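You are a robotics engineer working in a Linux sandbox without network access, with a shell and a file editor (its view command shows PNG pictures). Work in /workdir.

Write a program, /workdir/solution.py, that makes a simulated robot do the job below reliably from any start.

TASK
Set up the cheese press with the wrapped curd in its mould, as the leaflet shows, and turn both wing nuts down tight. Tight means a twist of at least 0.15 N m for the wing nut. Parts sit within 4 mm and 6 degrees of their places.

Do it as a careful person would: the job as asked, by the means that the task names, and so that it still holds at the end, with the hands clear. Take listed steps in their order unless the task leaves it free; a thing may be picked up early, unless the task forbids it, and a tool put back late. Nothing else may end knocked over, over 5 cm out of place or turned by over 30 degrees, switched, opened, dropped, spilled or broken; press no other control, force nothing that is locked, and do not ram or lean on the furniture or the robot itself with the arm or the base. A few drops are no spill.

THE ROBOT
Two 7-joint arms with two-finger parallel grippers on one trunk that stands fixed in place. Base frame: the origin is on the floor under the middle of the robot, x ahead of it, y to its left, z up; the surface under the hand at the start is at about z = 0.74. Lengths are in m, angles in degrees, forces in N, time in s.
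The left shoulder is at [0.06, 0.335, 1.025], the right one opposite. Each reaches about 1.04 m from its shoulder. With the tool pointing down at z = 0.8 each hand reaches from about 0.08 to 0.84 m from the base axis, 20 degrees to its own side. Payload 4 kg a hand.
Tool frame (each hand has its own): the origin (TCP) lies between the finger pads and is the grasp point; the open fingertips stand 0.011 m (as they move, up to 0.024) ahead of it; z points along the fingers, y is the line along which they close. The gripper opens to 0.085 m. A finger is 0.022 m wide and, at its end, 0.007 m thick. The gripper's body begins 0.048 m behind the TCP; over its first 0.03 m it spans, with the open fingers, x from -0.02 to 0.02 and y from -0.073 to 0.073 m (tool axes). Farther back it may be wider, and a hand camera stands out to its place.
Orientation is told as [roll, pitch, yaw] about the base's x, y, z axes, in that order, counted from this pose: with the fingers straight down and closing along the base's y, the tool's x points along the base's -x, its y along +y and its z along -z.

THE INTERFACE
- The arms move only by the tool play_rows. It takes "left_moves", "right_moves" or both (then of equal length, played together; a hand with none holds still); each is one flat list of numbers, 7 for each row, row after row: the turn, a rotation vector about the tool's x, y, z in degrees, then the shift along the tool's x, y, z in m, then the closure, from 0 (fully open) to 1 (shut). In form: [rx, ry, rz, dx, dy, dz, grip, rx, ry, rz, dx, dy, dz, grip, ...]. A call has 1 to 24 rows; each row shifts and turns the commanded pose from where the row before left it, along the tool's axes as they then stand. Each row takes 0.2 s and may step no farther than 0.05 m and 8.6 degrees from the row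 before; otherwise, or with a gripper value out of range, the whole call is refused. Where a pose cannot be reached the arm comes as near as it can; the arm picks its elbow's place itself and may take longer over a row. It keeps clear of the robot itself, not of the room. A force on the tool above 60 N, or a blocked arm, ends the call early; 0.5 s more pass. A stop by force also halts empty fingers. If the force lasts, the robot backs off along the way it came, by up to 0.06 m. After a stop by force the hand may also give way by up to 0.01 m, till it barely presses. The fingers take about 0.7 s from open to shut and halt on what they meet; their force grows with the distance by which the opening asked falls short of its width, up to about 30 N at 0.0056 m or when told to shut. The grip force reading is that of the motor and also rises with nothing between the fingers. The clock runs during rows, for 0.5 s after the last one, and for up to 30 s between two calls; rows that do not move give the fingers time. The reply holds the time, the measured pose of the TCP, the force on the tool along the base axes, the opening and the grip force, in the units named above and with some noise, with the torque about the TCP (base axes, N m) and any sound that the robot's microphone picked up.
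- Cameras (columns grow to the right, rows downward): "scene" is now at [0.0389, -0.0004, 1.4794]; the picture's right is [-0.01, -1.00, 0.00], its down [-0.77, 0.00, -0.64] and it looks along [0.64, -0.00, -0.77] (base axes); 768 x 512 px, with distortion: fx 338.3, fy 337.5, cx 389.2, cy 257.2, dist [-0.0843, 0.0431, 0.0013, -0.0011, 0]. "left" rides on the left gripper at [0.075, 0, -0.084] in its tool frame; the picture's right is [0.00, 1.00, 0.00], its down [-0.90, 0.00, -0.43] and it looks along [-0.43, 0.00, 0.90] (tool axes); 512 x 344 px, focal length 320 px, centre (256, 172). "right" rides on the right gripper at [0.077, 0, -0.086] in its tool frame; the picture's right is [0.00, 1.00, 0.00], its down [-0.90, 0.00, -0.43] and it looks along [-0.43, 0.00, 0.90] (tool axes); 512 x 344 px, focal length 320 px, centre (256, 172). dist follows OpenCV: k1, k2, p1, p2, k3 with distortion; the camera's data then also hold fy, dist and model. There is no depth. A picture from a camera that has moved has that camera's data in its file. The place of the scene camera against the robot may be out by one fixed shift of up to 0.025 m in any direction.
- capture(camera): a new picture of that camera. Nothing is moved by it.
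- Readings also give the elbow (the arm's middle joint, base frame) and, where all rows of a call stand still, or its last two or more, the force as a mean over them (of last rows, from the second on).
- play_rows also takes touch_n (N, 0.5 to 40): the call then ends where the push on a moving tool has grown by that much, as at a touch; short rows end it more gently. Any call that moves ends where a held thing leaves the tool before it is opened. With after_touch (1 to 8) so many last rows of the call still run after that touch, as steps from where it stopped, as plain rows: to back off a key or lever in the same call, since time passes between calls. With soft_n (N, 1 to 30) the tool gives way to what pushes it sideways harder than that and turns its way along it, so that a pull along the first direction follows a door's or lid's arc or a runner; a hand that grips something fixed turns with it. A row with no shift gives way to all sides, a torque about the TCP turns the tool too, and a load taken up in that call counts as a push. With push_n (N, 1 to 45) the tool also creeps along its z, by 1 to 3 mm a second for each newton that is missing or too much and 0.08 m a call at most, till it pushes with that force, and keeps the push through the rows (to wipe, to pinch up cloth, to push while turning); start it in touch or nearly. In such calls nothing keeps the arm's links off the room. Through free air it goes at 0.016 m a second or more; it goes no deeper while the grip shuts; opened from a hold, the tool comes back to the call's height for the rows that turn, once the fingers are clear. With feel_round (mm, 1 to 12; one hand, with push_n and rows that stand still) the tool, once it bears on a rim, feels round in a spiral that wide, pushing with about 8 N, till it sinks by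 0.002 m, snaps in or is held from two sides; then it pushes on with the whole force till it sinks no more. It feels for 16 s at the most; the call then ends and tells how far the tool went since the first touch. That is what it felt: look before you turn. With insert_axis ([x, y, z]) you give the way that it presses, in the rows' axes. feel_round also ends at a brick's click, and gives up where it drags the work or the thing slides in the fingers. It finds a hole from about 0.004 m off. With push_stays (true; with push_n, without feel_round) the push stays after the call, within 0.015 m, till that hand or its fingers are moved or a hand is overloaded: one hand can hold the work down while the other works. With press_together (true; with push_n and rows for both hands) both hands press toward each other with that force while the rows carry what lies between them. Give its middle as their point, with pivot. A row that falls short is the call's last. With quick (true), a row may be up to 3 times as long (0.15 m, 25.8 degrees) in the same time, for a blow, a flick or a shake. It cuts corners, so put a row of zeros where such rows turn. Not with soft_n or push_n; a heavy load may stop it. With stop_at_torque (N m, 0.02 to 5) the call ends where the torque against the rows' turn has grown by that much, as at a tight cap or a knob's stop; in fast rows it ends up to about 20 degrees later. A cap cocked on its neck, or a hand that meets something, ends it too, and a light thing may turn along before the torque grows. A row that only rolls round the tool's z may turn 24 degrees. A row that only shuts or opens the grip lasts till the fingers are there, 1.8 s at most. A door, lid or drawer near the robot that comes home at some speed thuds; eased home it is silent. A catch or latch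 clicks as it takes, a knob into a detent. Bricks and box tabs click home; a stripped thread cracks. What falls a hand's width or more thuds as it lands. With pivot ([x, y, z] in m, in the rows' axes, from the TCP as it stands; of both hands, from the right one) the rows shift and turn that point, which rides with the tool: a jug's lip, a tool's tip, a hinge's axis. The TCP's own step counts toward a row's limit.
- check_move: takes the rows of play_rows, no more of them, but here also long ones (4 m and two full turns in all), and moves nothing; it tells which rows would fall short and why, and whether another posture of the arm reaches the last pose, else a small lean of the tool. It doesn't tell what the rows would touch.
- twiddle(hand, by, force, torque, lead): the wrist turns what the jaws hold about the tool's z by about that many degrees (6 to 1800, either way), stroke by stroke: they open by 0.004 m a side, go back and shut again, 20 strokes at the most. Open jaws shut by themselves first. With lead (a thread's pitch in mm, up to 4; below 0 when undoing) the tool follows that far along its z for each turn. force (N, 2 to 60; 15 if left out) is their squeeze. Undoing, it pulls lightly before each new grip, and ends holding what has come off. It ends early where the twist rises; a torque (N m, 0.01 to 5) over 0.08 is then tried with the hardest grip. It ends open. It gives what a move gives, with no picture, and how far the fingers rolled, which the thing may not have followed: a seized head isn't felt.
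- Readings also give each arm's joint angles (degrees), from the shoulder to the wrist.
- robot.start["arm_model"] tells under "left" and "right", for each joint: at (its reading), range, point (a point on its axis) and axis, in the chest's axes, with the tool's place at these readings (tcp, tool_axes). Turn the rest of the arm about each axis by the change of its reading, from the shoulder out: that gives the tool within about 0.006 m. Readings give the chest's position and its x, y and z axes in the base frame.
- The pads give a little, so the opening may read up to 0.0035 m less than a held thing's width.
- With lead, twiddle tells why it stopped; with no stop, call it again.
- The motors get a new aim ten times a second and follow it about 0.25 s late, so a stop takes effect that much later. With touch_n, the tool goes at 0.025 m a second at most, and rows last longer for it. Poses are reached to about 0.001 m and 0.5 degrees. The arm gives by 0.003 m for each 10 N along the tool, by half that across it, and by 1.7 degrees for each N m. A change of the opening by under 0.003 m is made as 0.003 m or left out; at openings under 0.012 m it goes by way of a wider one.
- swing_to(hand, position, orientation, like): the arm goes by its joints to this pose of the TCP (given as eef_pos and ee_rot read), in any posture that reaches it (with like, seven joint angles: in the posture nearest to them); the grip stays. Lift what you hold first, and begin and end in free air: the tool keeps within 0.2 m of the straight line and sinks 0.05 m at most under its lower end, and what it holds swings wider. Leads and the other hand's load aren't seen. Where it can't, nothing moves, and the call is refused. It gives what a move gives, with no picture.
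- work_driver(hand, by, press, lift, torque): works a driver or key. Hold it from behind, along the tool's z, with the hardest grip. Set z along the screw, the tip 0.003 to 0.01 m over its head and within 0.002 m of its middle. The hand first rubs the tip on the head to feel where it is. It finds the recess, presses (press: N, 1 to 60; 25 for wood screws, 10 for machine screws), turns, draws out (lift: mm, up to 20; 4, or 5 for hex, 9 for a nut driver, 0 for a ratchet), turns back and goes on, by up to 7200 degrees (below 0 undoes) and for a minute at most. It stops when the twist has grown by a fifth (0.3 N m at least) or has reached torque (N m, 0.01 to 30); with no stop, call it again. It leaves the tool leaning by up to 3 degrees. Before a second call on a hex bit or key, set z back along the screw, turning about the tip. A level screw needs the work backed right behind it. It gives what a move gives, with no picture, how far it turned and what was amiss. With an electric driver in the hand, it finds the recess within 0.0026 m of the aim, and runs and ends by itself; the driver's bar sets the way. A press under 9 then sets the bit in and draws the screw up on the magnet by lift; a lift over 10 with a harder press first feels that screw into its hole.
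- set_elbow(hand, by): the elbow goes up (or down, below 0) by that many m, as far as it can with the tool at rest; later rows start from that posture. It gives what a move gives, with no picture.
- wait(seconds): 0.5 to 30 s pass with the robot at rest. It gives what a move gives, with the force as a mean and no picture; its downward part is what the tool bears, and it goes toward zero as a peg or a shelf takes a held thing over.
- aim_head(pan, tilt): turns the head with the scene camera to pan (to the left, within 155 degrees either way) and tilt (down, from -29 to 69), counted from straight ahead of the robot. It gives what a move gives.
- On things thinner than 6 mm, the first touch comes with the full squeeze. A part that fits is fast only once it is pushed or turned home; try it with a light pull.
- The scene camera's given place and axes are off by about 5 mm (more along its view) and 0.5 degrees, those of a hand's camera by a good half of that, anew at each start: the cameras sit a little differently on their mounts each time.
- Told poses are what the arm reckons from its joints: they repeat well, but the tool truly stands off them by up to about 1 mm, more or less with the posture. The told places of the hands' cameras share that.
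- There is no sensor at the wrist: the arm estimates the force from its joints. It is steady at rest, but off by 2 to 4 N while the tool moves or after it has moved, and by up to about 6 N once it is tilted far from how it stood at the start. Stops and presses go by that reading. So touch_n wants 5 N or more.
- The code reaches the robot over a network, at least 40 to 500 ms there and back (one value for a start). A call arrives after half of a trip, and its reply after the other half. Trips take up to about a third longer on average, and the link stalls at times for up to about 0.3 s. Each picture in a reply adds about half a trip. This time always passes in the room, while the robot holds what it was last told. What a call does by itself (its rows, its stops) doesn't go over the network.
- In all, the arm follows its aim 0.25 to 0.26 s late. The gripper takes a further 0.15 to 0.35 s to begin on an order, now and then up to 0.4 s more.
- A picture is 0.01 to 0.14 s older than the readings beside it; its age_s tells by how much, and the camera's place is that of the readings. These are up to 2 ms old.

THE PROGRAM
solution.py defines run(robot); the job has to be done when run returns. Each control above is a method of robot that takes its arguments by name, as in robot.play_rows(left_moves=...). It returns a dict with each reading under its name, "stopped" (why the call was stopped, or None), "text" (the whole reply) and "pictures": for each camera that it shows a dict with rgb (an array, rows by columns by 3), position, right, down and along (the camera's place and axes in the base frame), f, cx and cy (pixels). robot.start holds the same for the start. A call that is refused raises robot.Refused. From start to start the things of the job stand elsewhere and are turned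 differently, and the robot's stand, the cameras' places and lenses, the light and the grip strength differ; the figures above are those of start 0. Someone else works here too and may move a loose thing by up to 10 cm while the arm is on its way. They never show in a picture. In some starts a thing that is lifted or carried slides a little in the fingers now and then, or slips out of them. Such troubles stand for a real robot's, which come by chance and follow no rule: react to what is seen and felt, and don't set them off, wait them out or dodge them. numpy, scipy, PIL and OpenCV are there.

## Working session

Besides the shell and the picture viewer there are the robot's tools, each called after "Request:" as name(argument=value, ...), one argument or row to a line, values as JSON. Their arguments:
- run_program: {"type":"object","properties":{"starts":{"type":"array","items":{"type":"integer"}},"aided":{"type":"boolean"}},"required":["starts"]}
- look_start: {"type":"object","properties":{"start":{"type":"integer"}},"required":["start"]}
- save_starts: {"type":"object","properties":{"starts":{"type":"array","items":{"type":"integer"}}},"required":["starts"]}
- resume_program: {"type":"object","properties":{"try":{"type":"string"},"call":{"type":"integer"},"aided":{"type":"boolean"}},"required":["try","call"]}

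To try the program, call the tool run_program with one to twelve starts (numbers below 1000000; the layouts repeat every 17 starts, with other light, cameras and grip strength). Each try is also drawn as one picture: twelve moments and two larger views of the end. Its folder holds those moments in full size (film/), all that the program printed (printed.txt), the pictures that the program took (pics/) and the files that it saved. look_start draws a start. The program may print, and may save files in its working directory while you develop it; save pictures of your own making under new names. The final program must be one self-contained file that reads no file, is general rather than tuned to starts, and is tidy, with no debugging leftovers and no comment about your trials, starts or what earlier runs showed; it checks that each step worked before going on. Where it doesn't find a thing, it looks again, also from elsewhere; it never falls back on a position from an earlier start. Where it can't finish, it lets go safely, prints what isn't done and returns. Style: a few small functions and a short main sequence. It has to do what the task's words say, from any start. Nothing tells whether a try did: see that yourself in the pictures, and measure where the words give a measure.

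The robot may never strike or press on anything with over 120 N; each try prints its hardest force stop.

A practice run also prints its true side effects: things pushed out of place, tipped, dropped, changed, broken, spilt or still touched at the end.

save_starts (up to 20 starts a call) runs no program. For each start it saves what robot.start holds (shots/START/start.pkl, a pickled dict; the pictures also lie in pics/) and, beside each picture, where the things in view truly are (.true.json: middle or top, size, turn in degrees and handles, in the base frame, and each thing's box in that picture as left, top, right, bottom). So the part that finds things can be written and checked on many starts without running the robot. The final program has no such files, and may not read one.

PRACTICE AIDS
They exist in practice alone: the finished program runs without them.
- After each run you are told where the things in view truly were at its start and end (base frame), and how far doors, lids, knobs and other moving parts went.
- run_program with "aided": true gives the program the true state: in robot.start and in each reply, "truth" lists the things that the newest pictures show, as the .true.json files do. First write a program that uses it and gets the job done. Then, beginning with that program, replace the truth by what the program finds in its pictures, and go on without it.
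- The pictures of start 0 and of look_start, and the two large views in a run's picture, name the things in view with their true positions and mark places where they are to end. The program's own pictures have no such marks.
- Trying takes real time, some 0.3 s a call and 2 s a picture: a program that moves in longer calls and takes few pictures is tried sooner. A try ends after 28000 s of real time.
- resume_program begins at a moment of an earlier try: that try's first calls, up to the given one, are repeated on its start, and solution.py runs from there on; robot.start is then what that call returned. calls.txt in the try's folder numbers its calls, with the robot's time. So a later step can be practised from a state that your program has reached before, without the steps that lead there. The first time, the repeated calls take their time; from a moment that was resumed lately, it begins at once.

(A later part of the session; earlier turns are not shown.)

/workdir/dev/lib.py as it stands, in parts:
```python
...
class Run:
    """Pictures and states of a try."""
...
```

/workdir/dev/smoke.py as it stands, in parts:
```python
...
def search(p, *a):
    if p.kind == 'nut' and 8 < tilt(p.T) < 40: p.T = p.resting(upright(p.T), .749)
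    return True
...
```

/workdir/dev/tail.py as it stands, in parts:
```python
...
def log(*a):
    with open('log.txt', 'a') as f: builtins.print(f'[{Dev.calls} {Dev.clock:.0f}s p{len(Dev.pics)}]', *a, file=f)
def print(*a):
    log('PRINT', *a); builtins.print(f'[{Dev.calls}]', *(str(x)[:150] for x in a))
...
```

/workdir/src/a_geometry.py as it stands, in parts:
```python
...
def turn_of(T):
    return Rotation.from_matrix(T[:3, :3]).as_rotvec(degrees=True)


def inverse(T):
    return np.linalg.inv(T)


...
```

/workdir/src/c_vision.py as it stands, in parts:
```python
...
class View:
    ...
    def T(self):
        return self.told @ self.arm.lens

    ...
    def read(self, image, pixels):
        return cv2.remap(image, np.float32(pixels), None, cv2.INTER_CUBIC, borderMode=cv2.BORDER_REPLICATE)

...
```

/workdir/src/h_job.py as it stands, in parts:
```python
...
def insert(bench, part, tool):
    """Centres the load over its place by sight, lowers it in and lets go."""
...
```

```bash
cd /workdir && export OMP_NUM_THREADS=1 OPENBLAS_NUM_THREADS=1; cat > /tmp/a.py <<'E'
import sys; sys.path.insert(0,'dev')
from lib import *
for s in (18,19,20,21,22,24,25,27,30,31,32):
  r=Run(f'023_start{s}')
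  for name in ('right','left'):
    E=[e for e in r.P if e['arm']==name]
    A=np.vstack([np.hstack([e['told'][:3,:3],np.eye(3)]) for e in E]); y=np.concatenate([e['told'][:3,3]-e['T'][:3,3] for e in E])
    x=np.linalg.solve(A.T@A+1e-3*np.diag([0,0,0,1,1,1]),A.T@y); res=(y-A@x).reshape(-1,3)
    M=[inverse(e['T'])@e['told'] for e in E]; rot=np.array([turn_of(inverse(M[0])@m) for m in M])
    print(s,name,len(E),'delta',np.round(1000*x[3:],2),'res',np.round(1000*res.std(0),2),'max',np.round(1000*abs(res).max(),1),'rot sd',np.round(rot.std(0),3))
print(r.D['start']['chest position'], [k for k in r.D['start']]); print(open(r.files[3][:-4]+'.json').read()[:600])
E
python /tmp/a.py
```

```text
18 right 95 delta [ 0.33 -1.12 -0.44] res [0.12 0.14 0.17] max 0.4 rot sd [0.051 0.05  0.036]
18 left 99 delta [ 0.45  0.03 -0.31] res [0.14 0.15 0.18] max 0.5 rot sd [0.055 0.051 0.037]
19 right 120 delta [ 0.19 -0.97 -0.09] res [0.16 0.16 0.18] max 0.6 rot sd [0.067 0.081 0.046]
19 left 68 delta [ 0.48 -0.01 -0.56] res [0.14 0.13 0.2 ] max 0.5 rot sd [0.087 0.067 0.031]
20 right 123 delta [-0.46  0.95 -0.21] res [0.14 0.15 0.15] max 0.5 rot sd [0.04  0.035 0.035]
20 left 83 delta [-0.37 -0.06 -0.22] res [0.13 0.16 0.16] max 0.5 rot sd [0.036 0.041 0.036]
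21 right 125 delta [ 0.41 -1.15 -0.1 ] res [0.14 0.17 0.16] max 0.4 rot sd [0.053 0.046 0.034]
21 left 47 delta [ 0.52 -0.1  -0.35] res [0.15 0.18 0.15] max 0.5 rot sd [0.05  0.047 0.028]
22 right 184 delta [ 1.04 -0.06 -0.33] res [0.14 0.16 0.18] max 0.5 rot sd [0.089 0.063 0.045]
22 left 87 delta [ 0.03  0.42 -0.67] res [0.14 0.15 0.18] max 0.5 rot sd [0.088 0.077 0.048]
24 right 130 delta [-1.2  -0.08 -0.41] res [0.15 0.15 0.16] max 0.6 rot sd [0.047 0.048 0.036]
24 left 89 delta [-0.18 -0.52 -0.82] res [0.12 0.14 0.15] max 0.5 rot sd [0.048 0.056 0.053]
25 right 218 delta [ 0.52  1.2  -0.47] res [0.15 0.16 0.17] max 0.5 rot sd [0.06  0.077 0.042]
25 left 160 delta [-0.25  0.46 -0.46] res [0.15 0.15 0.16] max 0.5 rot sd [0.064 0.068 0.033]
27 right 122 delta [-0.14 -1.21 -0.29] res [0.15 0.16 0.16] max 0.5 rot sd [0.062 0.065 0.04 ]
27 left 86 delta [ 0.26 -0.28 -0.53] res [0.17 0.16 0.16] max 0.8 rot sd [0.065 0.054 0.042]
30 right 126 delta [ 0.99 -0.69 -0.22] res [0.14 0.16 0.18] max 0.5 rot sd [0.065 0.056 0.036]
30 left 76 delta [ 0.34  0.11 -0.28] res [0.16 0.17 0.16] max 0.5 rot sd [0.057 0.072 0.043]
31 right 88 delta [-0.64 -1.   -0.31] res [0.15 0.15 0.17] max 0.4 rot sd [0.049 0.036 0.036]
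31 left 81 delta [ 0.19 -0.3  -0.56] res [0.17 0.14 0.16] max 0.5 rot sd [0.04  0.044 0.034]
32 right 133 delta [ 0.7  -0.23 -0.29] res [0.17 0.16 0.17] max 0.5 rot sd [0.078 0.053 0.038]
32 left 130 delta [ 0.1   0.29 -0.46] res [0.16 0.17 0.16] max 0.5 rot sd [0.064 0.073 0.046]
[0.0001, -0.0001, 1.0248] ['stopped', 'text', 'clock', 'left_eef_pos', 'left_ee_rot', 'left_contact_force', 'left_torque', 'left_gripper_width', 'left_gripper_force', 'left_joint angles', 'left_elbow', 'right_eef_pos', 'right_ee_rot', 'right_contact_force', 'right_torque', 'right_gripper_width', 'right_gripper_force', 'right_joint angles', 'right_elbow', 'chest position', 'chest axes', 'head pan, tilt', 'truth', 'arm_model']
{"position": [0.6244, 0.1703, 1.1077], "right": [-0.0044, -1.0, -0.0021], "down": [-0.9469, 0.0034, 0.3215], "along": [-0.3215, 0.0034, -0.9469], "f": 320.5, "cx": 256.0, "cy": 172.0, "age_s": 0.099}
```

```bash
cd /workdir && export OMP_NUM_THREADS=1 OPENBLAS_NUM_THREADS=1; cat > dev/stand.py <<'E'
import re,sys,numpy as np
from scipy.spatial.transform import Rotation as R
for d in sys.argv[1:]:
    L=open(d+'/log.txt').read().split('\n'); 
    for i,l in enumerate(L):
        m=re.search(r'plan nut .* (\w+) grip ([12]) .*lean (\d+) .*\| (\[.*?\]) lean (\d+)',l)
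        if not m: continue
        out=f'{d[-2:]} {l.split("]")[0][1:].split()[0]} {m[1][0]} g{m[2]} lean {m[5]}'
        for x in L[i+1:i+60]:
            if '  hold' in x:
                a=[np.array(v.split(),float) for v in re.findall(r'\[([^\]p]*)\]',x)]
                z=R.from_rotvec(a[1],degrees=True).as_matrix()[:,2]; out+=f' hold {a[0]} pitch {np.degrees(np.arctan2(z[0],-z[2])):.0f} roll {np.degrees(np.arcsin(z[1])):.0f}'
            if 'left the tool' in x and 'PRINT' not in x: out+=' OUT'
            if 'lower ends' in x: out+=' lo '+x.split('ends ')[1].split()[0]
            if 'search' in x and ' nut ' in x: out+=' -> '+re.search(r'true tilt (\d+)',x)[1]; break
        print(out)
E
python dev/stand.py runs/023_start{18,19,20,21,22,24,25,27,30,31,32}
```

```text
18 537 r g1 lean 60 lo 1.9 hold [-22.   -1.   12.6] pitch 89 roll 1 OUT -> 90
18 639 l g1 lean 0 lo 2.4 hold [20.9 -0.2 12.5] pitch -90 roll 0 lo 6.2 -> 90
18 673 l g1 lean 0 lo 2.6 hold [21.  -0.2 12.6] pitch -89 roll 1 lo 6.4 -> 90
18 702 l g1 lean 75 lo 2.9 hold [-20.1   0.4  12.9] pitch 90 roll -1 lo 10.1 -> 0
18 810 r g1 lean 60 lo 2.4 hold [-19.9  -0.4  13.3] pitch 89 roll -1 OUT lo 1.9 -> 0
19 709 r g1 lean 60 lo 2.4 hold [-23.3  -0.6  13.5] pitch 90 roll 3 lo 9.3 -> 0
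19 809 r g1 lean 60 lo 1.5 hold [-22.4   0.3  13.9] pitch 90 roll 2 lo -0.2 -> 0
20 534 r g1 lean 0 lo 2.9 hold [20.  -0.7 12.9] pitch -91 roll 1 lo 7.6 -> 90
20 566 r g1 lean 60 lo 2.3 hold [-22.    1.5  13.8] pitch 89 roll -1 OUT -> 0
21 580 r g2 lean 0 lo 0.5 hold [-0.3  9.5 16.8] pitch 135 roll -89 lo 10.2 -> 90
21 612 r g1 lean 75 lo 2.5 hold [-22.   -0.3  13.7] pitch 89 roll 1 lo 11.0 -> 0
21 710 r g1 lean 75 lo 3.2 hold [-21.2  -1.2  13.7] pitch 89 roll 2 lo 10.5 -> 0
22 584 r g1 lean 75 lo 1.8 hold [-21.5  -0.7  13.5] pitch 89 roll -1 OUT -> 90
22 735 r g1 lean 75 lo 2.1 hold [-18.5  -0.9  11.4] pitch 90 roll 1 OUT -> 90
22 891 r g1 lean 75 lo 2.3 hold [-21.7  -0.2  13.7] pitch 90 roll 3 lo 10.1 -> 0
22 1074 r g1 lean 75 lo 1.1 hold [-22.2  -0.2  13.7] pitch 88 roll 2 lo 9.6 -> 0
22 1172 r g2 lean 0 lo 0.1 hold [ 3.6  6.7 23. ] pitch -168 roll -89 OUT -> 0
24 592 r g1 lean 60 lo 3.2 hold [-20.8  -1.5  14.5] pitch 88 roll 2 lo 8.6 -> 0
24 686 r g1 lean 60 lo 3.1 hold [-20.2  -0.6  14.8] pitch 89 roll 0 OUT lo 1.4 -> 0
25 833 r g1 lean 60 lo 4.9 hold [-20.1   1.3  14.5] pitch 90 roll 1 lo 7.1 -> 0
25 1063 r g1 lean 45 lo 7.0 hold [14.3 -0.9  4.4] pitch -132 roll -1 lo 11.8 -> 90
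25 1100 r g1 lean 60 lo 1.5 hold [-22.1  -0.4  13.6] pitch 88 roll 2 lo 8.1 -> 0
27 728 r g2 lean 0 lo 0.2 hold [ 0.   8.2 23.6] pitch 141 roll -89 lo 9.2 -> 90
27 762 r g1 lean 0 lo 3.7 hold [18.8  0.  14.6] pitch -90 roll 0 lo 6.5 -> 90
27 795 r g1 lean 60 lo 3.7 hold [-20.7   1.   14.3] pitch 90 roll 0 lo -0.4 -> 0
27 888 r g1 lean 60 lo 3.0 hold [-20.9  -0.2  14.1] pitch 90 roll 3 lo 7.1 -> 0
30 674 r g1 lean 60 lo 1.3 hold [-22.1   0.7  12.8] pitch 89 roll 1 lo 9.0 -> 0
30 772 r g1 lean 0 lo 1.7 hold [20.5  0.4 12. ] pitch -90 roll 1 lo 6.7 -> 90
30 806 r g1 lean 0 lo 1.8 hold [20.2  0.6 11.5] pitch -90 roll 2 lo 6.9 -> 90
30 839 r g1 lean 60 lo 2.1 hold [-20.   -0.8  12.4] pitch 89 roll 0 lo 4.9 -> 0
31 764 r g1 lean 75 lo 3.5 hold [-21.   -0.7  13.6] pitch 89 roll 2 lo 10.4 -> 0
31 920 l g1 lean 45 lo 7.6 hold [-14.9  -0.1   5.4] pitch 129 roll -0 lo 9.6
32 775 r g2 lean 0 lo -1.0 hold [ 0.3  8.5 20.7] pitch 26 roll -89 OUT -> 90
32 914 r g1 lean 75 lo 2.0 hold [-23.2   0.1  14.5] pitch 89 roll 0 lo 10.3 -> 0
32 1012 r g1 lean 75 lo 3.3 hold [-20.6  -0.5  14.4] pitch 90 roll 2 OUT -> 0
```

```bash
cd /workdir && ls && wc -l src/* dev/* && cat src/a_geometry.py src/b_parts.py
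```

```text
__pycache__
data
dev
mk.sh
pics
runs
shots
solution.py
src
src_ctx3
start0
   265 src/a_geometry.py
    81 src/b_parts.py
   135 src/c_vision.py
   112 src/d_search.py
   146 src/e_arm.py
   182 src/f_bench.py
    87 src/g_plan.py
   214 src/h_job.py
   122 dev/base.py
    15 dev/c1.py
    27 dev/e1.py
    23 dev/e10.py
    41 dev/e11.py
    28 dev/e12.py
    35 dev/e13.py
    41 dev/e2.py
    31 dev/e3.py
    49 dev/e4.py
    43 dev/e5.py
    27 dev/e6.py
    20 dev/e7.py
    22 dev/e8.py
    24 dev/e9.py
    29 dev/exp1.py
    14 dev/geo.py
    15 dev/holds.py
   103 dev/lib.py
    16 dev/mont.py
    20 dev/ref.py
    47 dev/smoke.py
    16 dev/stand.py
    11 dev/sub.py
    10 dev/t1.py
    21 dev/t10.py
    26 dev/t11.py
    37 dev/t12.py
    30 dev/t13.py
    31 dev/t14.py
    16 dev/t15.py
    15 dev/t16.py
    22 dev/t17.py
    12 dev/t18.py
    12 dev/t19.py
    18 dev/t2.py
    11 dev/t20.py
    21 dev/t21.py
     7 dev/t22.py
    14 dev/t23.py
    13 dev/t24.py
    14 dev/t25.py
     9 dev/t26.py
     9 dev/t27.py
    10 dev/t28.py
     9 dev/t29.py
    15 dev/t3.py
    18 dev/t30.py
    24 dev/t31.py
    26 dev/t32.py
    12 dev/t4.py
    19 dev/t5.py
    33 dev/t6.py
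    13 dev/t7.py
    33 dev/t8.py
    20 dev/t9.py
    91 dev/tail.py
    14 dev/tight.py
  2726 total
"""Sets up the cheese press and turns both wing nuts down tight.

The parts are modelled as solids whose edges are fitted to the hand cameras' pictures. The press base is
first set down near the robot, where both hands can work from straight above; the parts then go on in the
leaflet's order. Lengths are in metres, angles in degrees.
"""
import copy
import functools
import itertools

import cv2
import numpy as np
from scipy.spatial.transform import Rotation

MM = 0.001
X, Y, Z = np.eye(3)
SIDES = (-1, 1)
DOWN = np.diag([-1.0, 1.0, -1.0])
OPEN = 85 * MM


class Trouble(Exception):
    """A step did not work."""


# ---------------------------------------------------------------- poses (4 x 4 matrices)

def length(v):
    return np.sqrt(np.einsum('...i,...i', v, v))


def unit(v):
    return v / (length(v)[..., None] + 1e-12)


def pose(position=(0, 0, 0), axes=np.eye(3)):
    T = np.eye(4)
    T[:3, :3], T[:3, 3] = axes, position
    return T


def turn(vector):
    return pose(axes=Rotation.from_rotvec(np.asarray(vector, float), degrees=True).as_matrix())


def turn_of(T):
    return Rotation.from_matrix(T[:3, :3]).as_rotvec(degrees=True)


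def inverse(T):
    return np.linalg.inv(T)


def apply(T, points):
    return np.asarray(points) @ T[:3, :3].T + T[:3, 3]


def moved(T, shift=(0, 0, 0), spin=(0, 0, 0)):
    """T shifted, and turned about its own origin, along the base's axes."""
    return pose(T[:3, 3] + shift, turn(spin)[:3, :3] @ T[:3, :3])


def swing_between(a, b):
    """The smallest rotation vector that takes direction a to direction b."""
    axis = np.cross(a, b)
    return unit(axis + 1e-9 * X) * np.degrees(np.arctan2(length(axis), a @ b))


def tilt(T):
    return length(swing_between(T[:3, 2], Z))


def lean(tool):
    return 180 - tilt(tool)


def raised(T, z):
    return moved(T, max(z - T[2, 3], 0) * Z)


def heading(v):
    return np.degrees(np.arctan2(v[1], v[0]))


def wrap(angle, period=360):
    return (angle + period / 2) % period - period / 2


def upright(T):
    return moved(T, spin=swing_between(T[:3, 2], Z))


def plumb(tool):
    return moved(tool, spin=swing_between(tool[:3, 2], -Z))


def spun_like(goal, T, period):
    """The goal, turned about its own axis by whole periods to come nearest to T."""
    angle = heading((inverse(goal) @ T)[:2, 0])
    return goal @ turn((angle - wrap(angle, period)) * Z)


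def hand_down(position, yaw, pitch=0):
    """A tool pose that points down; its camera is on the robot's side at yaw 0 and leads the pitch."""
    return pose(position) @ turn(yaw * Z) @ pose(axes=DOWN) @ turn(pitch * Y)


# ---------------------------------------------------------------- solids

def line(a, b, step):
    """Points along a line, each with its direction."""
    n = int(length(b - a) / step) + 1
    return np.hstack([a + np.outer((np.arange(n) + 0.5) / n, b - a), np.tile(unit(b - a), (n, 1))])


class Tube:
    """An upright tube, sized in millimetres; without height it is a mere ring."""

    def __init__(self, inner, outer, low, high, x=0, y=0):
        self.inner, self.outer, self.low, self.high = MM * np.array([inner, outer, low, high], float)
        self.axis = MM * np.array([x, y, 0.0])

    @functools.cache
    def rings(self, step):
        found = []
        for radius, z in itertools.product({self.inner, self.outer} - {0}, {self.low, self.high}):
            a = np.linspace(0, 2 * np.pi, int(2 * np.pi * radius / step) + 4, endpoint=False)
            out = np.stack([np.cos(a), np.sin(a), 0 * a], 1)
            found.append(np.hstack([self.axis + radius * out + z * Z, np.cross(Z, out)]))
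        return np.vstack(found)

    def edges(self, step, eye):
        found, sight = [self.rings(step)], (eye - self.axis)[:2]
        if self.high > self.low and length(sight) > self.outer:
            for side in (-1, 1):
                a = np.arctan2(sight[1], sight[0]) + side * np.arccos(self.outer / length(sight))
                foot = self.axis + self.outer * np.array([np.cos(a), np.sin(a), 0])
                found.append(line(foot + self.low * Z, foot + self.high * Z, step))
        return np.vstack(found)

    def distance(self, points):
        r, z = length((points - self.axis)[:, :2]), points[:, 2]
        across = np.maximum(r - self.outer, self.inner - r if self.inner else -1)
        along = np.maximum(z - self.high, self.low - z)
        return np.minimum(np.maximum(across, along), 0) + np.hypot(np.maximum(across, 0), np.maximum(along, 0))

    def hides(self, points, eye, skin):
        p, d = points - self.axis, eye - points + 1e-9
        a, b = (d[:, :2] ** 2).sum(1), (p * d)[:, :2].sum(1)
        root = np.sqrt(np.maximum(b * b - a * ((p[:, :2] ** 2).sum(1) - (self.outer - skin) ** 2), 0))
        faces = np.sort((np.array([[self.low + skin], [self.high - skin]]) - p[:, 2]) / d[:, 2], 0)
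        enter = np.maximum(np.maximum((-b - root) / a, faces[0]), 0)
        leave = np.minimum(np.minimum((-b + root) / a, faces[1]), 1)
        widest = np.maximum(*(length((p + t[:, None] * d)[:, :2]) for t in (enter, leave)))
        return (enter < leave) & (widest > self.inner + skin) & (self.high > self.low)


class Prism:
    """A convex outline drawn out along a vector, sized in millimetres."""

    def __init__(self, outline, depth):
        near, depth = MM * np.array(outline, float), MM * np.array(depth, float)
        after = np.roll(near, 1, 0)
        self.lines = [*zip(near, after), *zip(near + depth, after + depth), *zip(near, near + depth)]
        normals = unit(np.vstack([np.cross(after - near, depth), depth, depth]))
        anchors = np.vstack([near, near[0], near[0] + depth])
        self.normals = normals * np.sign(((anchors - near.mean(0) - depth / 2) * normals).sum(1))[:, None]
        self.offsets, self.wires = (self.normals * anchors).sum(1), {}

    def edges(self, step, eye):
        if step not in self.wires:
            self.wires[step] = np.vstack([line(a, b, step) for a, b in self.lines])
        return self.wires[step]

    def distance(self, points):
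        return (points @ self.normals.T - self.offsets).max(1)

    def hides(self, points, eye, skin):
        rate = (eye - points) @ self.normals.T + 1e-12
        t = (self.offsets - skin - points @ self.normals.T) / rate
        return np.where(rate < 0, t, 0).max(1).clip(0) < np.where(rate > 0, t, 1).min(1).clip(max=1)


def box(x0, x1, y0, y1, z0, z1):
    return Prism([(x0, y0, z0), (x1, y0, z0), (x1, y1, z0), (x0, y1, z0)], (0, 0, z1 - z0))


class Body:
    """Solids at a pose."""

    def __init__(self, solids, step=2, T=np.eye(4)):
        self.solids, self.step, self.T = solids, step * MM, T
        self.wire = np.vstack([s.edges(2 * self.step, eye)[:, :3] for s in solids for eye in (X, Y)])
        self.middle = (self.wire.min(0) + self.wire.max(0)) / 2
        self.radius = length(self.wire - self.middle).max()

    @property
    def centre(self):
        return apply(self.T, self.middle)

    def points(self):
        return apply(self.T, self.wire)

    def at(self, T):
        twin = copy.copy(self)
        twin.T = T
        return twin

    def resting(self, T, floor):
        """The pose T, lowered or lifted till the body stands on the floor."""
        return moved(T, (floor - apply(T, self.wire)[:, 2].min()) * Z)

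    def distance(self, points):
        local = apply(inverse(self.T), points)
        return np.min([s.distance(local) for s in self.solids], 0)

    def gap(self, other):
        apart = length(self.centre - other.centre) - self.radius - other.radius
        if apart > 0.03:
            return apart
        return min(self.distance(other.points()).min(), other.distance(self.points()).min())

    def edges(self, eye):
        """Points and directions of all edges and of the outlines that an eye sees of the round sides."""
        found = np.vstack([s.edges(self.step, apply(inverse(self.T), eye)) for s in self.solids])
        return apply(self.T, found[:, :3]), found[:, 3:] @ self.T[:3, :3].T

    def hides(self, points, eye, skin):
        hidden = np.zeros(len(points), bool)
        sight = self.centre - eye
        near = sight @ sight - (unit(points - eye) @ sight) ** 2 < (self.radius + 0.003) ** 2
        if near.any():
            back = inverse(self.T)
            local, eye = apply(back, points[near]), apply(back, eye)
            hidden[near] = np.any([s.hides(local, eye, skin) for s in self.solids], 0)
        return hidden


def fingertip(opening):
    """How far the fingertips stand ahead of the TCP."""
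    return np.sqrt(0.0575 ** 2 - (opening / 2 - 0.0055) ** 2) - 0.033


def pads(opening):
    half, tip = opening / 2 / MM, fingertip(opening) / MM - 0.8
    outline = [(11, 37.3), (11, 3.7), (8.5, 0), (-8.5, 0), (-11, 3.7), (-11, 37.3)]
    return [Prism([(x, s * half, tip - z) for x, z in outline], (0, s * 6.4, 0)) for s in SIDES]


def links(opening):
    half, tip = opening / 2 / MM, fingertip(opening) / MM
    finger = [(half + 8, tip - 4), (half + 14, tip - 10), (half + 22, tip - 38), (half + 8, tip - 38)]
    knuckle = [(half + 9, tip - 40), (half + 27, tip - 40), (max(half + 31, 62), -60), (62, -95), (8, -95)]
    return [Prism([(-x, s * y, z) for y, z in outline], (2 * x, 0, 0))
            for s in SIDES for outline, x in ((finger, 7.5), (knuckle, 19))]


@functools.cache
def gripper(opening):
    """The fingers with the palm, the wrist and the camera."""
    rest = [Tube(0, 40, -140, -63), Tube(0, 50, -340, -140), box(30, 100, -28, 28, -130, -70),
            box(30, 85, -50, 50, -200, -135)]
    return Body(pads(opening) + links(opening) + rest, 3)


# ---------------------------------------------------------------- the parts, each with its origin under its foot

ROD_X = 78 * MM
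WING = [(6.4, 2), (17.7, 8.2), (19.4, 20.7), (14.1, 22.4), (7.1, 14.5)]
SOLIDS = {
    'board': [box(-310, 310, -130, 130, 0, 9), *(box(s * 55, s * 67, -111, -59, 9, 19) for s in SIDES)],
    'base': [box(-104.4, 104.4, -64.2, 64.2, 3, 26), *(Tube(0, 3.5, 26, 164.4, s * 78) for s in SIDES),
             *(Tube(0, 1.9, 26, 34, s * 41.5, t * 41.5) for s in SIDES for t in SIDES),
             *(Tube(0, 1, 0, 3, s * 85, t * 45) for s in SIDES for t in SIDES)],
    'bar': [box(-97.8, 97.8, -15.8, 15.8, 0, 18), *(Tube(0, 4.9, 18, 18, s * 78) for s in SIDES)],
    'dish': [Tube(0, 51, 0, 3.7), Tube(50.1, 54, 1.2, 18), Tube(0, 49.8, 4, 4), Tube(0, 25, 4, 4), Tube(0, 23, 3, 10)],
    'mould': [Tube(26, 29.5, 0, 66)],
    'block': [Tube(8.8, 19.8, 0, 34)],
    'curd': [Tube(0, 21, 0, 40), Tube(0, 24.1, 2.2, 35)],
    'follower': [Tube(0, 22, 0, 2), Tube(0, 25, 2, 14), Tube(0, 7.6, 14, 38), Tube(0, 6.3, 38, 40.3)],
    'nut': [Tube(5.2, 9, 0, 16), *(Prism([(s * x, -2.25, z) for x, z in WING], (0, 4.5, 0)) for s in SIDES)],
}
ROUND = ('dish', 'mould', 'block', 'curd', 'follower')

# Log red / green and log green / blue against the table's wood, and their spreads.
HUES = {
    'board': [(-0.06, -0.05), (0.06, 0.12)], 'base': [(0.11, 0.05), (0.08, 0.25)],
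    'bar': [(0.08, 0), (0.1, 0.3)], 'dish': [(-0.18, -0.24), (0.08, 0.1)],
    'mould': [(-0.19, -0.26), (0.08, 0.1)], 'block': [(-0.6, -0.05), (0.2, 0.2)],
    'curd': [(-0.15, -0.1), (0.06, 0.09)], 'follower': [(-0.04, 0.02), (0.06, 0.1)],
    'nut': [(0.08, 1.4), (0.15, 0.6)],
}

# The tilts at which a loose part can come to rest, the likeliest first.
RESTS = {'board': [0], 'base': [0], 'bar': [0], 'dish': [0, 180], 'mould': [0, 90], 'block': [0, 90],
         'curd': [0, 90], 'follower': [0, 90, 125], 'nut': [90, 0, 135, 180, 45]}

# The height of a part's foot over the base's: seated, where it is let go, and where it begins to enter its place.
HEIGHTS = {'dish': (26, 26, 34), 'mould': (30, 30, 44), 'curd': (36, 78, 96), 'follower': (76, 76, 96),
           'block': (90, 90, 116), 'bar': (124, 124, 164), 'nut': (142, 149, 164)}


class Grip:
    """A way to hold a part: where the pads sit, the part's width there and the openings to use, in millimetres.

    A low grip is made from straight above, with the fingertips on the surface that the part lies on."""

    def __init__(self, point, yaws, width, wide, squeeze, loose, roll=0, spins=range(0, 360, 15), low=False):
        self.width, self.wide, self.squeeze, self.loose = MM * np.array([width, wide, squeeze, loose])
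        self.frames = [hand_down(MM * np.array(point), yaw) @ turn(roll * X) for yaw in yaws]
        self.spins, self.low = [turn(spin * Z) for spin in spins], low

    def tools(self, T):
        """Yields sets of tool poses that hold a part at T alike, each with a cost for how little of the pads bears."""
        pitches = sorted(range(-180, 180, 45 if self.low else 15), key=abs)
        for frame, pitch, short in itertools.product(self.frames, pitches, [0] if self.low else [0, 3, 6]):
            tools = [T @ spin @ frame @ turn(pitch * Y) for spin in self.spins]
            back = pose(((8 - short) * MM - fingertip(self.width)) * Z)
            yield 4 * short, [(plumb(tool) if self.low else tool) @ back for tool in tools if lean(tool) < 40]


# The first grip puts a part in its place; any of them will do to shift it or stand it up.
HALF_TURNS = (0, 180)
GRIPS = {
    'base': [Grip((78, 0, 130), (90, -90), width=8, wide=40, squeeze=0, loose=30, spins=HALF_TURNS)],
    'bar': [Grip((-17, 0, 10), [0], width=32, wide=52, squeeze=0, loose=45, spins=HALF_TURNS)],
    'dish': [Grip((52, 0, 14), (90, -90), width=4, wide=20, squeeze=0, loose=20)],
    'mould': [Grip((0, 0, 49), [0], width=59, wide=80, squeeze=54, loose=70)],
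    'block': [Grip((0, 0, 24), [0], width=39.5, wide=62, squeeze=34, loose=50)],
    'curd': [Grip((0, 0, 31), [0], width=46, wide=72, squeeze=45.5, loose=56)],
    'follower': [Grip((0, 0, 32), [0], width=16, wide=40, squeeze=0, loose=24)],
    'nut': [Grip((0, 0, 12), [0], width=18, wide=30, squeeze=0, loose=30, spins=HALF_TURNS),
            Grip((0, 0, 20.5), [90], width=38.5, wide=48, squeeze=30, loose=54, spins=HALF_TURNS, low=True),
            Grip((0, 0, 9.5), (0, 180), width=19, wide=34, squeeze=0, loose=34, roll=90, spins=HALF_TURNS)],
}


class Part(Body):
    """A part, with the turn after which it looks the same and the least match that counts as seeing it."""

    def __init__(self, kind, offset=0):
        super().__init__(SOLIDS[kind], {'board': 6, 'base': 3, 'nut': 1}.get(kind, 2))
        self.kind, self.offset, self.period = kind, offset, 1 if kind in ROUND else 180
        self.seen = 0.22 if kind == 'curd' else 0.35
```

```bash
cd /workdir && cat src/c_vision.py src/d_search.py
```

```text
# ---------------------------------------------------------------- seeing

def slopes(image):
    return [cv2.Sobel(image, -1, *order, scale=1 / 8) for order in ((1, 0), (0, 1))]


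class View:
    """A hand camera's picture, ready for fitting."""

    def __init__(self, picture, arm):
        self.arm, self.f, self.middle = arm, picture['f'], np.array([picture['cx'], picture['cy']]) - 0.5
        self.told = pose(picture['position'], np.transpose([picture[k] for k in ('right', 'down', 'along')]))
        self.pads, self.links = Body(pads(arm.width), 2, arm.T), Body(links(arm.width), 10, arm.T)
        red, green, blue = cv2.split(cv2.GaussianBlur(np.float32(picture['rgb']), (0, 0), 0.8) + 6)
        self.level = (red + green) / 2
        self.image = cv2.merge([self.level, 2 * (red - green), 2 * (green - blue)])
        self.slopes = slopes(self.image)
        self.faint = 0.01 + np.median(np.hypot(*map(length, self.slopes)) / self.level)
        self.hue = np.log(cv2.merge([red / green, green / blue]))
        self.wood = np.median(self.hue[self.level > 0.5 * np.median(self.level)], 0)

    @property
    def T(self):
        return self.told @ self.arm.lens

    def project(self, points):
        local = apply(inverse(self.T), points)
        return self.middle + self.f * local[..., :2] / np.maximum(local[..., 2:], 0.01)

    def ground(self, pixels, z):
        """Where the pixels' rays meet a level."""
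        rays = np.c_[(pixels - self.middle) / self.f, np.ones(len(pixels))] @ self.T[:3, :3].T
        return self.T[:3, 3] + rays * (z - self.T[2, 3]) / rays[:, 2:]

    def shows(self, points, bodies=()):
        """Which of the points lie in the picture with nothing in front of them."""
        eye = self.T[:3, 3]
        seen = (np.abs(self.project(points) - self.middle) < self.middle - 3).all(1)
        for body in {self.pads, self.links, *bodies}:
            seen[seen] = ~body.hides(points[seen], eye, (0.15 if body in bodies else -0.8) * MM)
        return seen

    def read(self, image, pixels):
        return cv2.remap(image, np.float32(pixels), None, cv2.INTER_CUBIC, borderMode=cv2.BORDER_REPLICATE)

    def edge_marks(self, body, others, offsets):
        """Looks across each visible edge point of the body for edges in the picture.

        Returns the points, how each moves its edge in the picture, and the edges found at the offsets."""
        points, directions = body.edges(self.T[:3, 3])
        seen = self.shows(points, [body, *others])
        points, directions = points[seen], directions[seen]
        pixels = self.project(points)
        along = self.project(points + 1e-4 * directions) - pixels
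        across = unit(along)[:, ::-1] * (1, -1)
        rates = np.stack([((self.project(points + 1e-4 * e) - pixels) * across).sum(1) for e in (X, Y, Z)], 1) / 1e-4
        keep = length(along) > 0.35e-4 * length(rates)
        points, pixels, across, rates = points[keep], pixels[keep], across[keep], rates[keep]
        if not keep.any():
            return points, rates, np.zeros((0, len(offsets)), np.float32)
        pixels = pixels[:, None] + offsets[:, None] * across[:, None]
        dx, dy, level = (self.read(image, pixels) for image in (*self.slopes, self.level))
        nx, ny = np.float32(across.T[:, :, None, None])
        rise, slant = length(dx * nx + dy * ny), length(dx * ny - dy * nx)
        peak = np.pad((rise[:, 1:-1] > rise[:, :-2]) & (rise[:, 1:-1] >= rise[:, 2:]), ((0, 0), (1, 1)))
        strength = (np.maximum(rise - 1.5 * slant, 0) / level) ** 2
        return points, rates, peak * strength / (strength + self.faint ** 2)


def freedom(shift, spin, axes=np.eye(3)):
    """The motions a fit may make: columns of one standard deviation, from millimetres and degrees."""
    spread = np.r_[MM * np.broadcast_to(shift, 3), np.broadcast_to(spin, 3)]
    return (np.kron(np.eye(2), axes) * spread)[:, spread > 0]


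def twist_rates(points, rates, origin):
    return np.hstack([rates, np.radians(np.cross(points - origin, rates))])


def best_motion(rates, marks, offsets, start, scale, blur, search):
    """The motion that lays the model's edges on the marks: a random search, then weighted least squares."""
    motion = np.zeros(rates.shape[1])
    if search:
        table = cv2.GaussianBlur(marks, (0, 1), 2 * blur) * 5 * blur
        table = np.minimum(table, 1)
        random, rows = np.random.default_rng(0), np.arange(len(rates))[::1 + len(rates) // 400]
        for spread in scale * np.array([1, 0.4, 0.15]):
            trials = motion + spread * random.normal(size=(1200, len(motion))) * (np.arange(1200) > 0)[:, None]
            cells = np.rint(2 * (trials @ rates[rows].T - offsets[0])).astype(int).clip(0, len(offsets) - 1)
            motion = trials[np.argmax(table[rows, cells].mean(1) - 0.004 * ((trials + start) ** 2).sum(1))]
    for width in blur * np.linspace(1.2, 0.8, 8):
        pull = marks * np.exp(-0.5 * ((offsets - (rates @ motion)[:, None]) / width) ** 2)
        weight = 0.2 / blur ** 2 * pull.sum(1) / (pull.sum(1) + 0.3)
        wanted = pull @ offsets / (pull.sum(1) + 1e-9)
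        motion = np.linalg.solve(rates.T * weight @ rates + np.eye(len(motion)), rates.T @ (weight * wanted) - start)
    return motion


def fit(bodies, views, motions, scene=(), arms=()):
    """Moves the bodies as one till their edges match the views, and adjusts the cameras of the arms named."""
    lens_motions, lead = freedom([3, 3, 6], 0.4), [*bodies, views[0].pads][0]
    total = np.zeros(motions.shape[1] + 6 * len(arms))
    targets = [*itertools.product(views, bodies), *((view, view.pads) for view in views if view.arm in arms)]
    stray = np.abs(motions[:3]).max(initial=3 * MM * len(arms)) + np.radians(motions[3:].max(initial=0)) * lead.radius
    reach = stray * max(view.f / length(view.T[:3, 3] - lead.centre) for view in views)
    for scale in (1, 0.4, 0.15, 0.05):
        count = int(4 * reach * scale + 8)
        offsets = np.arange(-count, count + 1, dtype=np.float32) / 2
        rates, marks, centre = [], [], lead.centre
        for view, target in targets:
            points, rate, mark = view.edge_marks(target, scene, offsets)
            own = twist_rates(points, rate, centre) @ motions * (target in bodies)
            lens = -twist_rates(points, rate, view.T[:3, 3]) @ np.kron(np.eye(2), view.T[:3, :3]) @ lens_motions
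            rates.append(np.hstack([own] + [lens * (arm is view.arm) for arm in arms]))
            marks.append(mark)
        rates, marks = np.vstack(rates), np.vstack(marks)
        if len(marks) < 20:
            return 0.0
        motion = best_motion(rates, marks, offsets, total, scale, max(0.9, reach * scale / 8), scale > 0.1)
        total += motion
        twist = motions @ motion[:motions.shape[1]]
        for body in bodies:
            body.T = pose(centre + twist[:3]) @ turn(twist[3:]) @ pose(-centre) @ body.T
        for arm, change in zip(arms, motion[motions.shape[1]:].reshape(-1, 6) @ lens_motions.T):
            arm.lens = arm.lens @ pose(change[:3]) @ turn(change[3:])
    return match(targets, scene)


def match(targets, scene):
    """The share of the visible edges that is borne out, over pairs of a view and a body."""
    offsets = np.arange(-4, 5, dtype=np.float32) / 2
    marks = np.vstack([view.edge_marks(body, scene, offsets)[2] for view, body in targets])
    return float((marks * np.exp(-0.5 * (offsets / 1.2) ** 2)).max(1).sum() / (len(marks) + 10))


# ---------------------------------------------------------------- finding

CELL = 1.5 * MM


def flat_maps(views, corners, z, others=()):
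    """Edges (as doubled angles) and hues that the views agree on over a level grid, where nothing hides it."""
    x, y = (np.arange(a, b, CELL) for a, b in np.transpose(corners))
    total = np.zeros((len(y), len(x), 5), np.float32)
    coarse = np.stack(np.meshgrid(x[2::4], y[2::4], z - 6 * MM), -1)[:, :, 0]
    for view in views:
        pixels = view.middle + [(a, b) for a in (-50, 50) for b in (-50, 50)]
        cells = (view.ground(pixels, z)[:, :2] - (x[0], y[0])) / CELL
        warp = cv2.getPerspectiveTransform(np.float32(pixels), np.float32(cells))
        image, hue = (cv2.warpPerspective(layer, warp, (len(x), len(y))) for layer in (view.image, view.hue))
        hue -= view.arm.wood
        seen = np.float32(view.shows(coarse.reshape(-1, 3), others)).reshape(coarse.shape[:2])
        weight = cv2.erode(seen, np.ones((3, 3))) * unit(view.T[:3, 3] - coarse)[..., 2] ** 4
        weight = cv2.resize(np.float32(weight), (len(x), len(y)))
        dx, dy = slopes(image)
        xx, yy, xy = (np.einsum('ijk,ijk->ij', a, b) for a, b in ((dx, dx), (dy, dy), (dx, dy)))
        scale = weight / (xx + yy + (2.5 * view.faint * image[..., 0]) ** 2 + 1e-6)
        total += cv2.merge([(yy - xx) * scale, -2 * xy * scale, hue[..., 0] * weight, hue[..., 1] * weight, weight])
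    total /= total[..., 4:] + 0.01
    return total[..., :2], total[..., 2:4]


def top_edges(body):
    """The edges that a body shows from above at the height where most of them lie, as complex numbers."""
    eye = body.centre + 2 * Z
    points, directions = body.edges(eye)
    seen = ~body.hides(points, eye, 0.15 * MM) & (np.abs(directions[:, 2]) < 0.7)
    height = np.sort(points[seen, 2])[seen.sum() // 2]
    seen &= np.abs(points[:, 2] - height) < 0.007
    return points[seen, :2] @ [1, 1j], unit(directions[seen, :2]) @ [1, 1j], height


def scan(kind, rest, floor, views, corners, others):
    """Yields likely poses of a part that rests with this tilt on a floor, each with its score and the
    share of its face that has the part's colour."""
    body = Body(SOLIDS[kind], 1)
    body.T = body.resting(turn(rest * X), floor)
    period = 360 if rest % 180 else 1 if kind in ROUND else 180
    places, directions, height = top_edges(body)
    edges, hues = flat_maps(views, corners, height, others)
    tint = np.exp(-0.5 * (((hues - HUES[kind][0]) / HUES[kind][1]) ** 2).sum(2), dtype=np.float32)
    half = int(np.abs(places).max() / CELL) + 2
    best = np.zeros((*tint.shape, 3))
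    for yaw in np.arange(0, period, np.degrees(7 * MM / body.radius)):
        spin = np.exp(1j * np.radians(yaw))
        cells = half + np.int32(np.rint(np.c_[(places * spin).real, (places * spin).imag] / CELL))
        outline = np.zeros((2 * half + 1,) * 2, np.complex64)
        np.add.at(outline, (cells[:, 1], cells[:, 0]), (directions * spin) ** 2 / len(places))
        face = cv2.fillConvexPoly(np.zeros(outline.shape), cv2.convexHull(cells), 1)
        along, diagonal, share = (cv2.filter2D(layer, -1, stencil, borderType=cv2.BORDER_CONSTANT) for layer, stencil in (
            (edges[..., 0], outline.real), (edges[..., 1], outline.imag), (tint, face / face.sum())))
        score = (along + diagonal) * (0.05 + share)
        better = score > best[..., 0]
        best[better] = np.c_[score[better], share[better], np.full(better.sum(), yaw)]
    score, share, yaw = cv2.split(best)
    for i, j in zip(*np.nonzero((score == cv2.dilate(score, np.ones((15, 15)))) & (score > 0.2 * score.max()))):
        yield score[i, j], share[i, j], pose([*(corners[0] + CELL * np.array([j, i])), 0]) @ turn(yaw[i, j] * Z) @ body.T


def buried(part, others):
    """The share of a part that lies well within other bodies; all of it where its twin is known to be."""
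    points = part.points() + 5 * MM * Z
    inside = np.zeros(len(points), bool)
    for other in others:
        twins = part.solids is other.solids and length(part.centre - other.centre) < 0.025
        inside |= twins or other.distance(points) < -0.5 * MM
    return inside.mean()


def refine(part, views, scene):
    """Fits a part whose pose is roughly known, taking it as upright where it nearly is; returns the match."""
    for reach in (4, 2):
        quality = fit([part], views, freedom(reach, np.degrees(reach * MM / part.radius)), scene)
    free = part.T
    if tilt(free) < 6:
        part.T = upright(free)
        level = fit([part], views, freedom(2, (0, 0, np.degrees(MM / part.radius))), scene)
        if level > quality - 0.03:
            return level
    part.T = free
    return quality


def search(part, floors, views, corners, scene, doubt=0.1):
    """Puts the part where it matches the views best, clear of the rest of the scene; tells whether it was seen.

    The search goes on while the match is within the doubt of too poor. Unseen, the part stays where it was."""
    others = [body for body in scene if body is not part]
    best, place = part.seen, part.T
    if (quality := refine(part, views, scene) - 1.5 * buried(part, others)) > best:
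        best, place = quality, part.T
    for rest in RESTS[part.kind]:
        likely = [found for floor in floors if best < part.seen + doubt
                  for found in scan(part.kind, rest, floor, views, corners, others)]
        tried = []
        for score, share, part.T in sorted(likely, key=lambda found: -found[0])[:30]:
            if best > part.seen + doubt or len(tried) == 5 or tried and score < 0.4 * tried[0]:
                break
            if buried(part, others) < 0.3:
                tried.append(score)
                quality = refine(part, views, scene) * min(1, 0.6 + 2 * share) - 1.5 * buried(part, others)
                if quality - 0.03 * (rest != RESTS[part.kind][0]) > best:
                    best, place = quality, part.T
    part.T = place
    return best > part.seen
```

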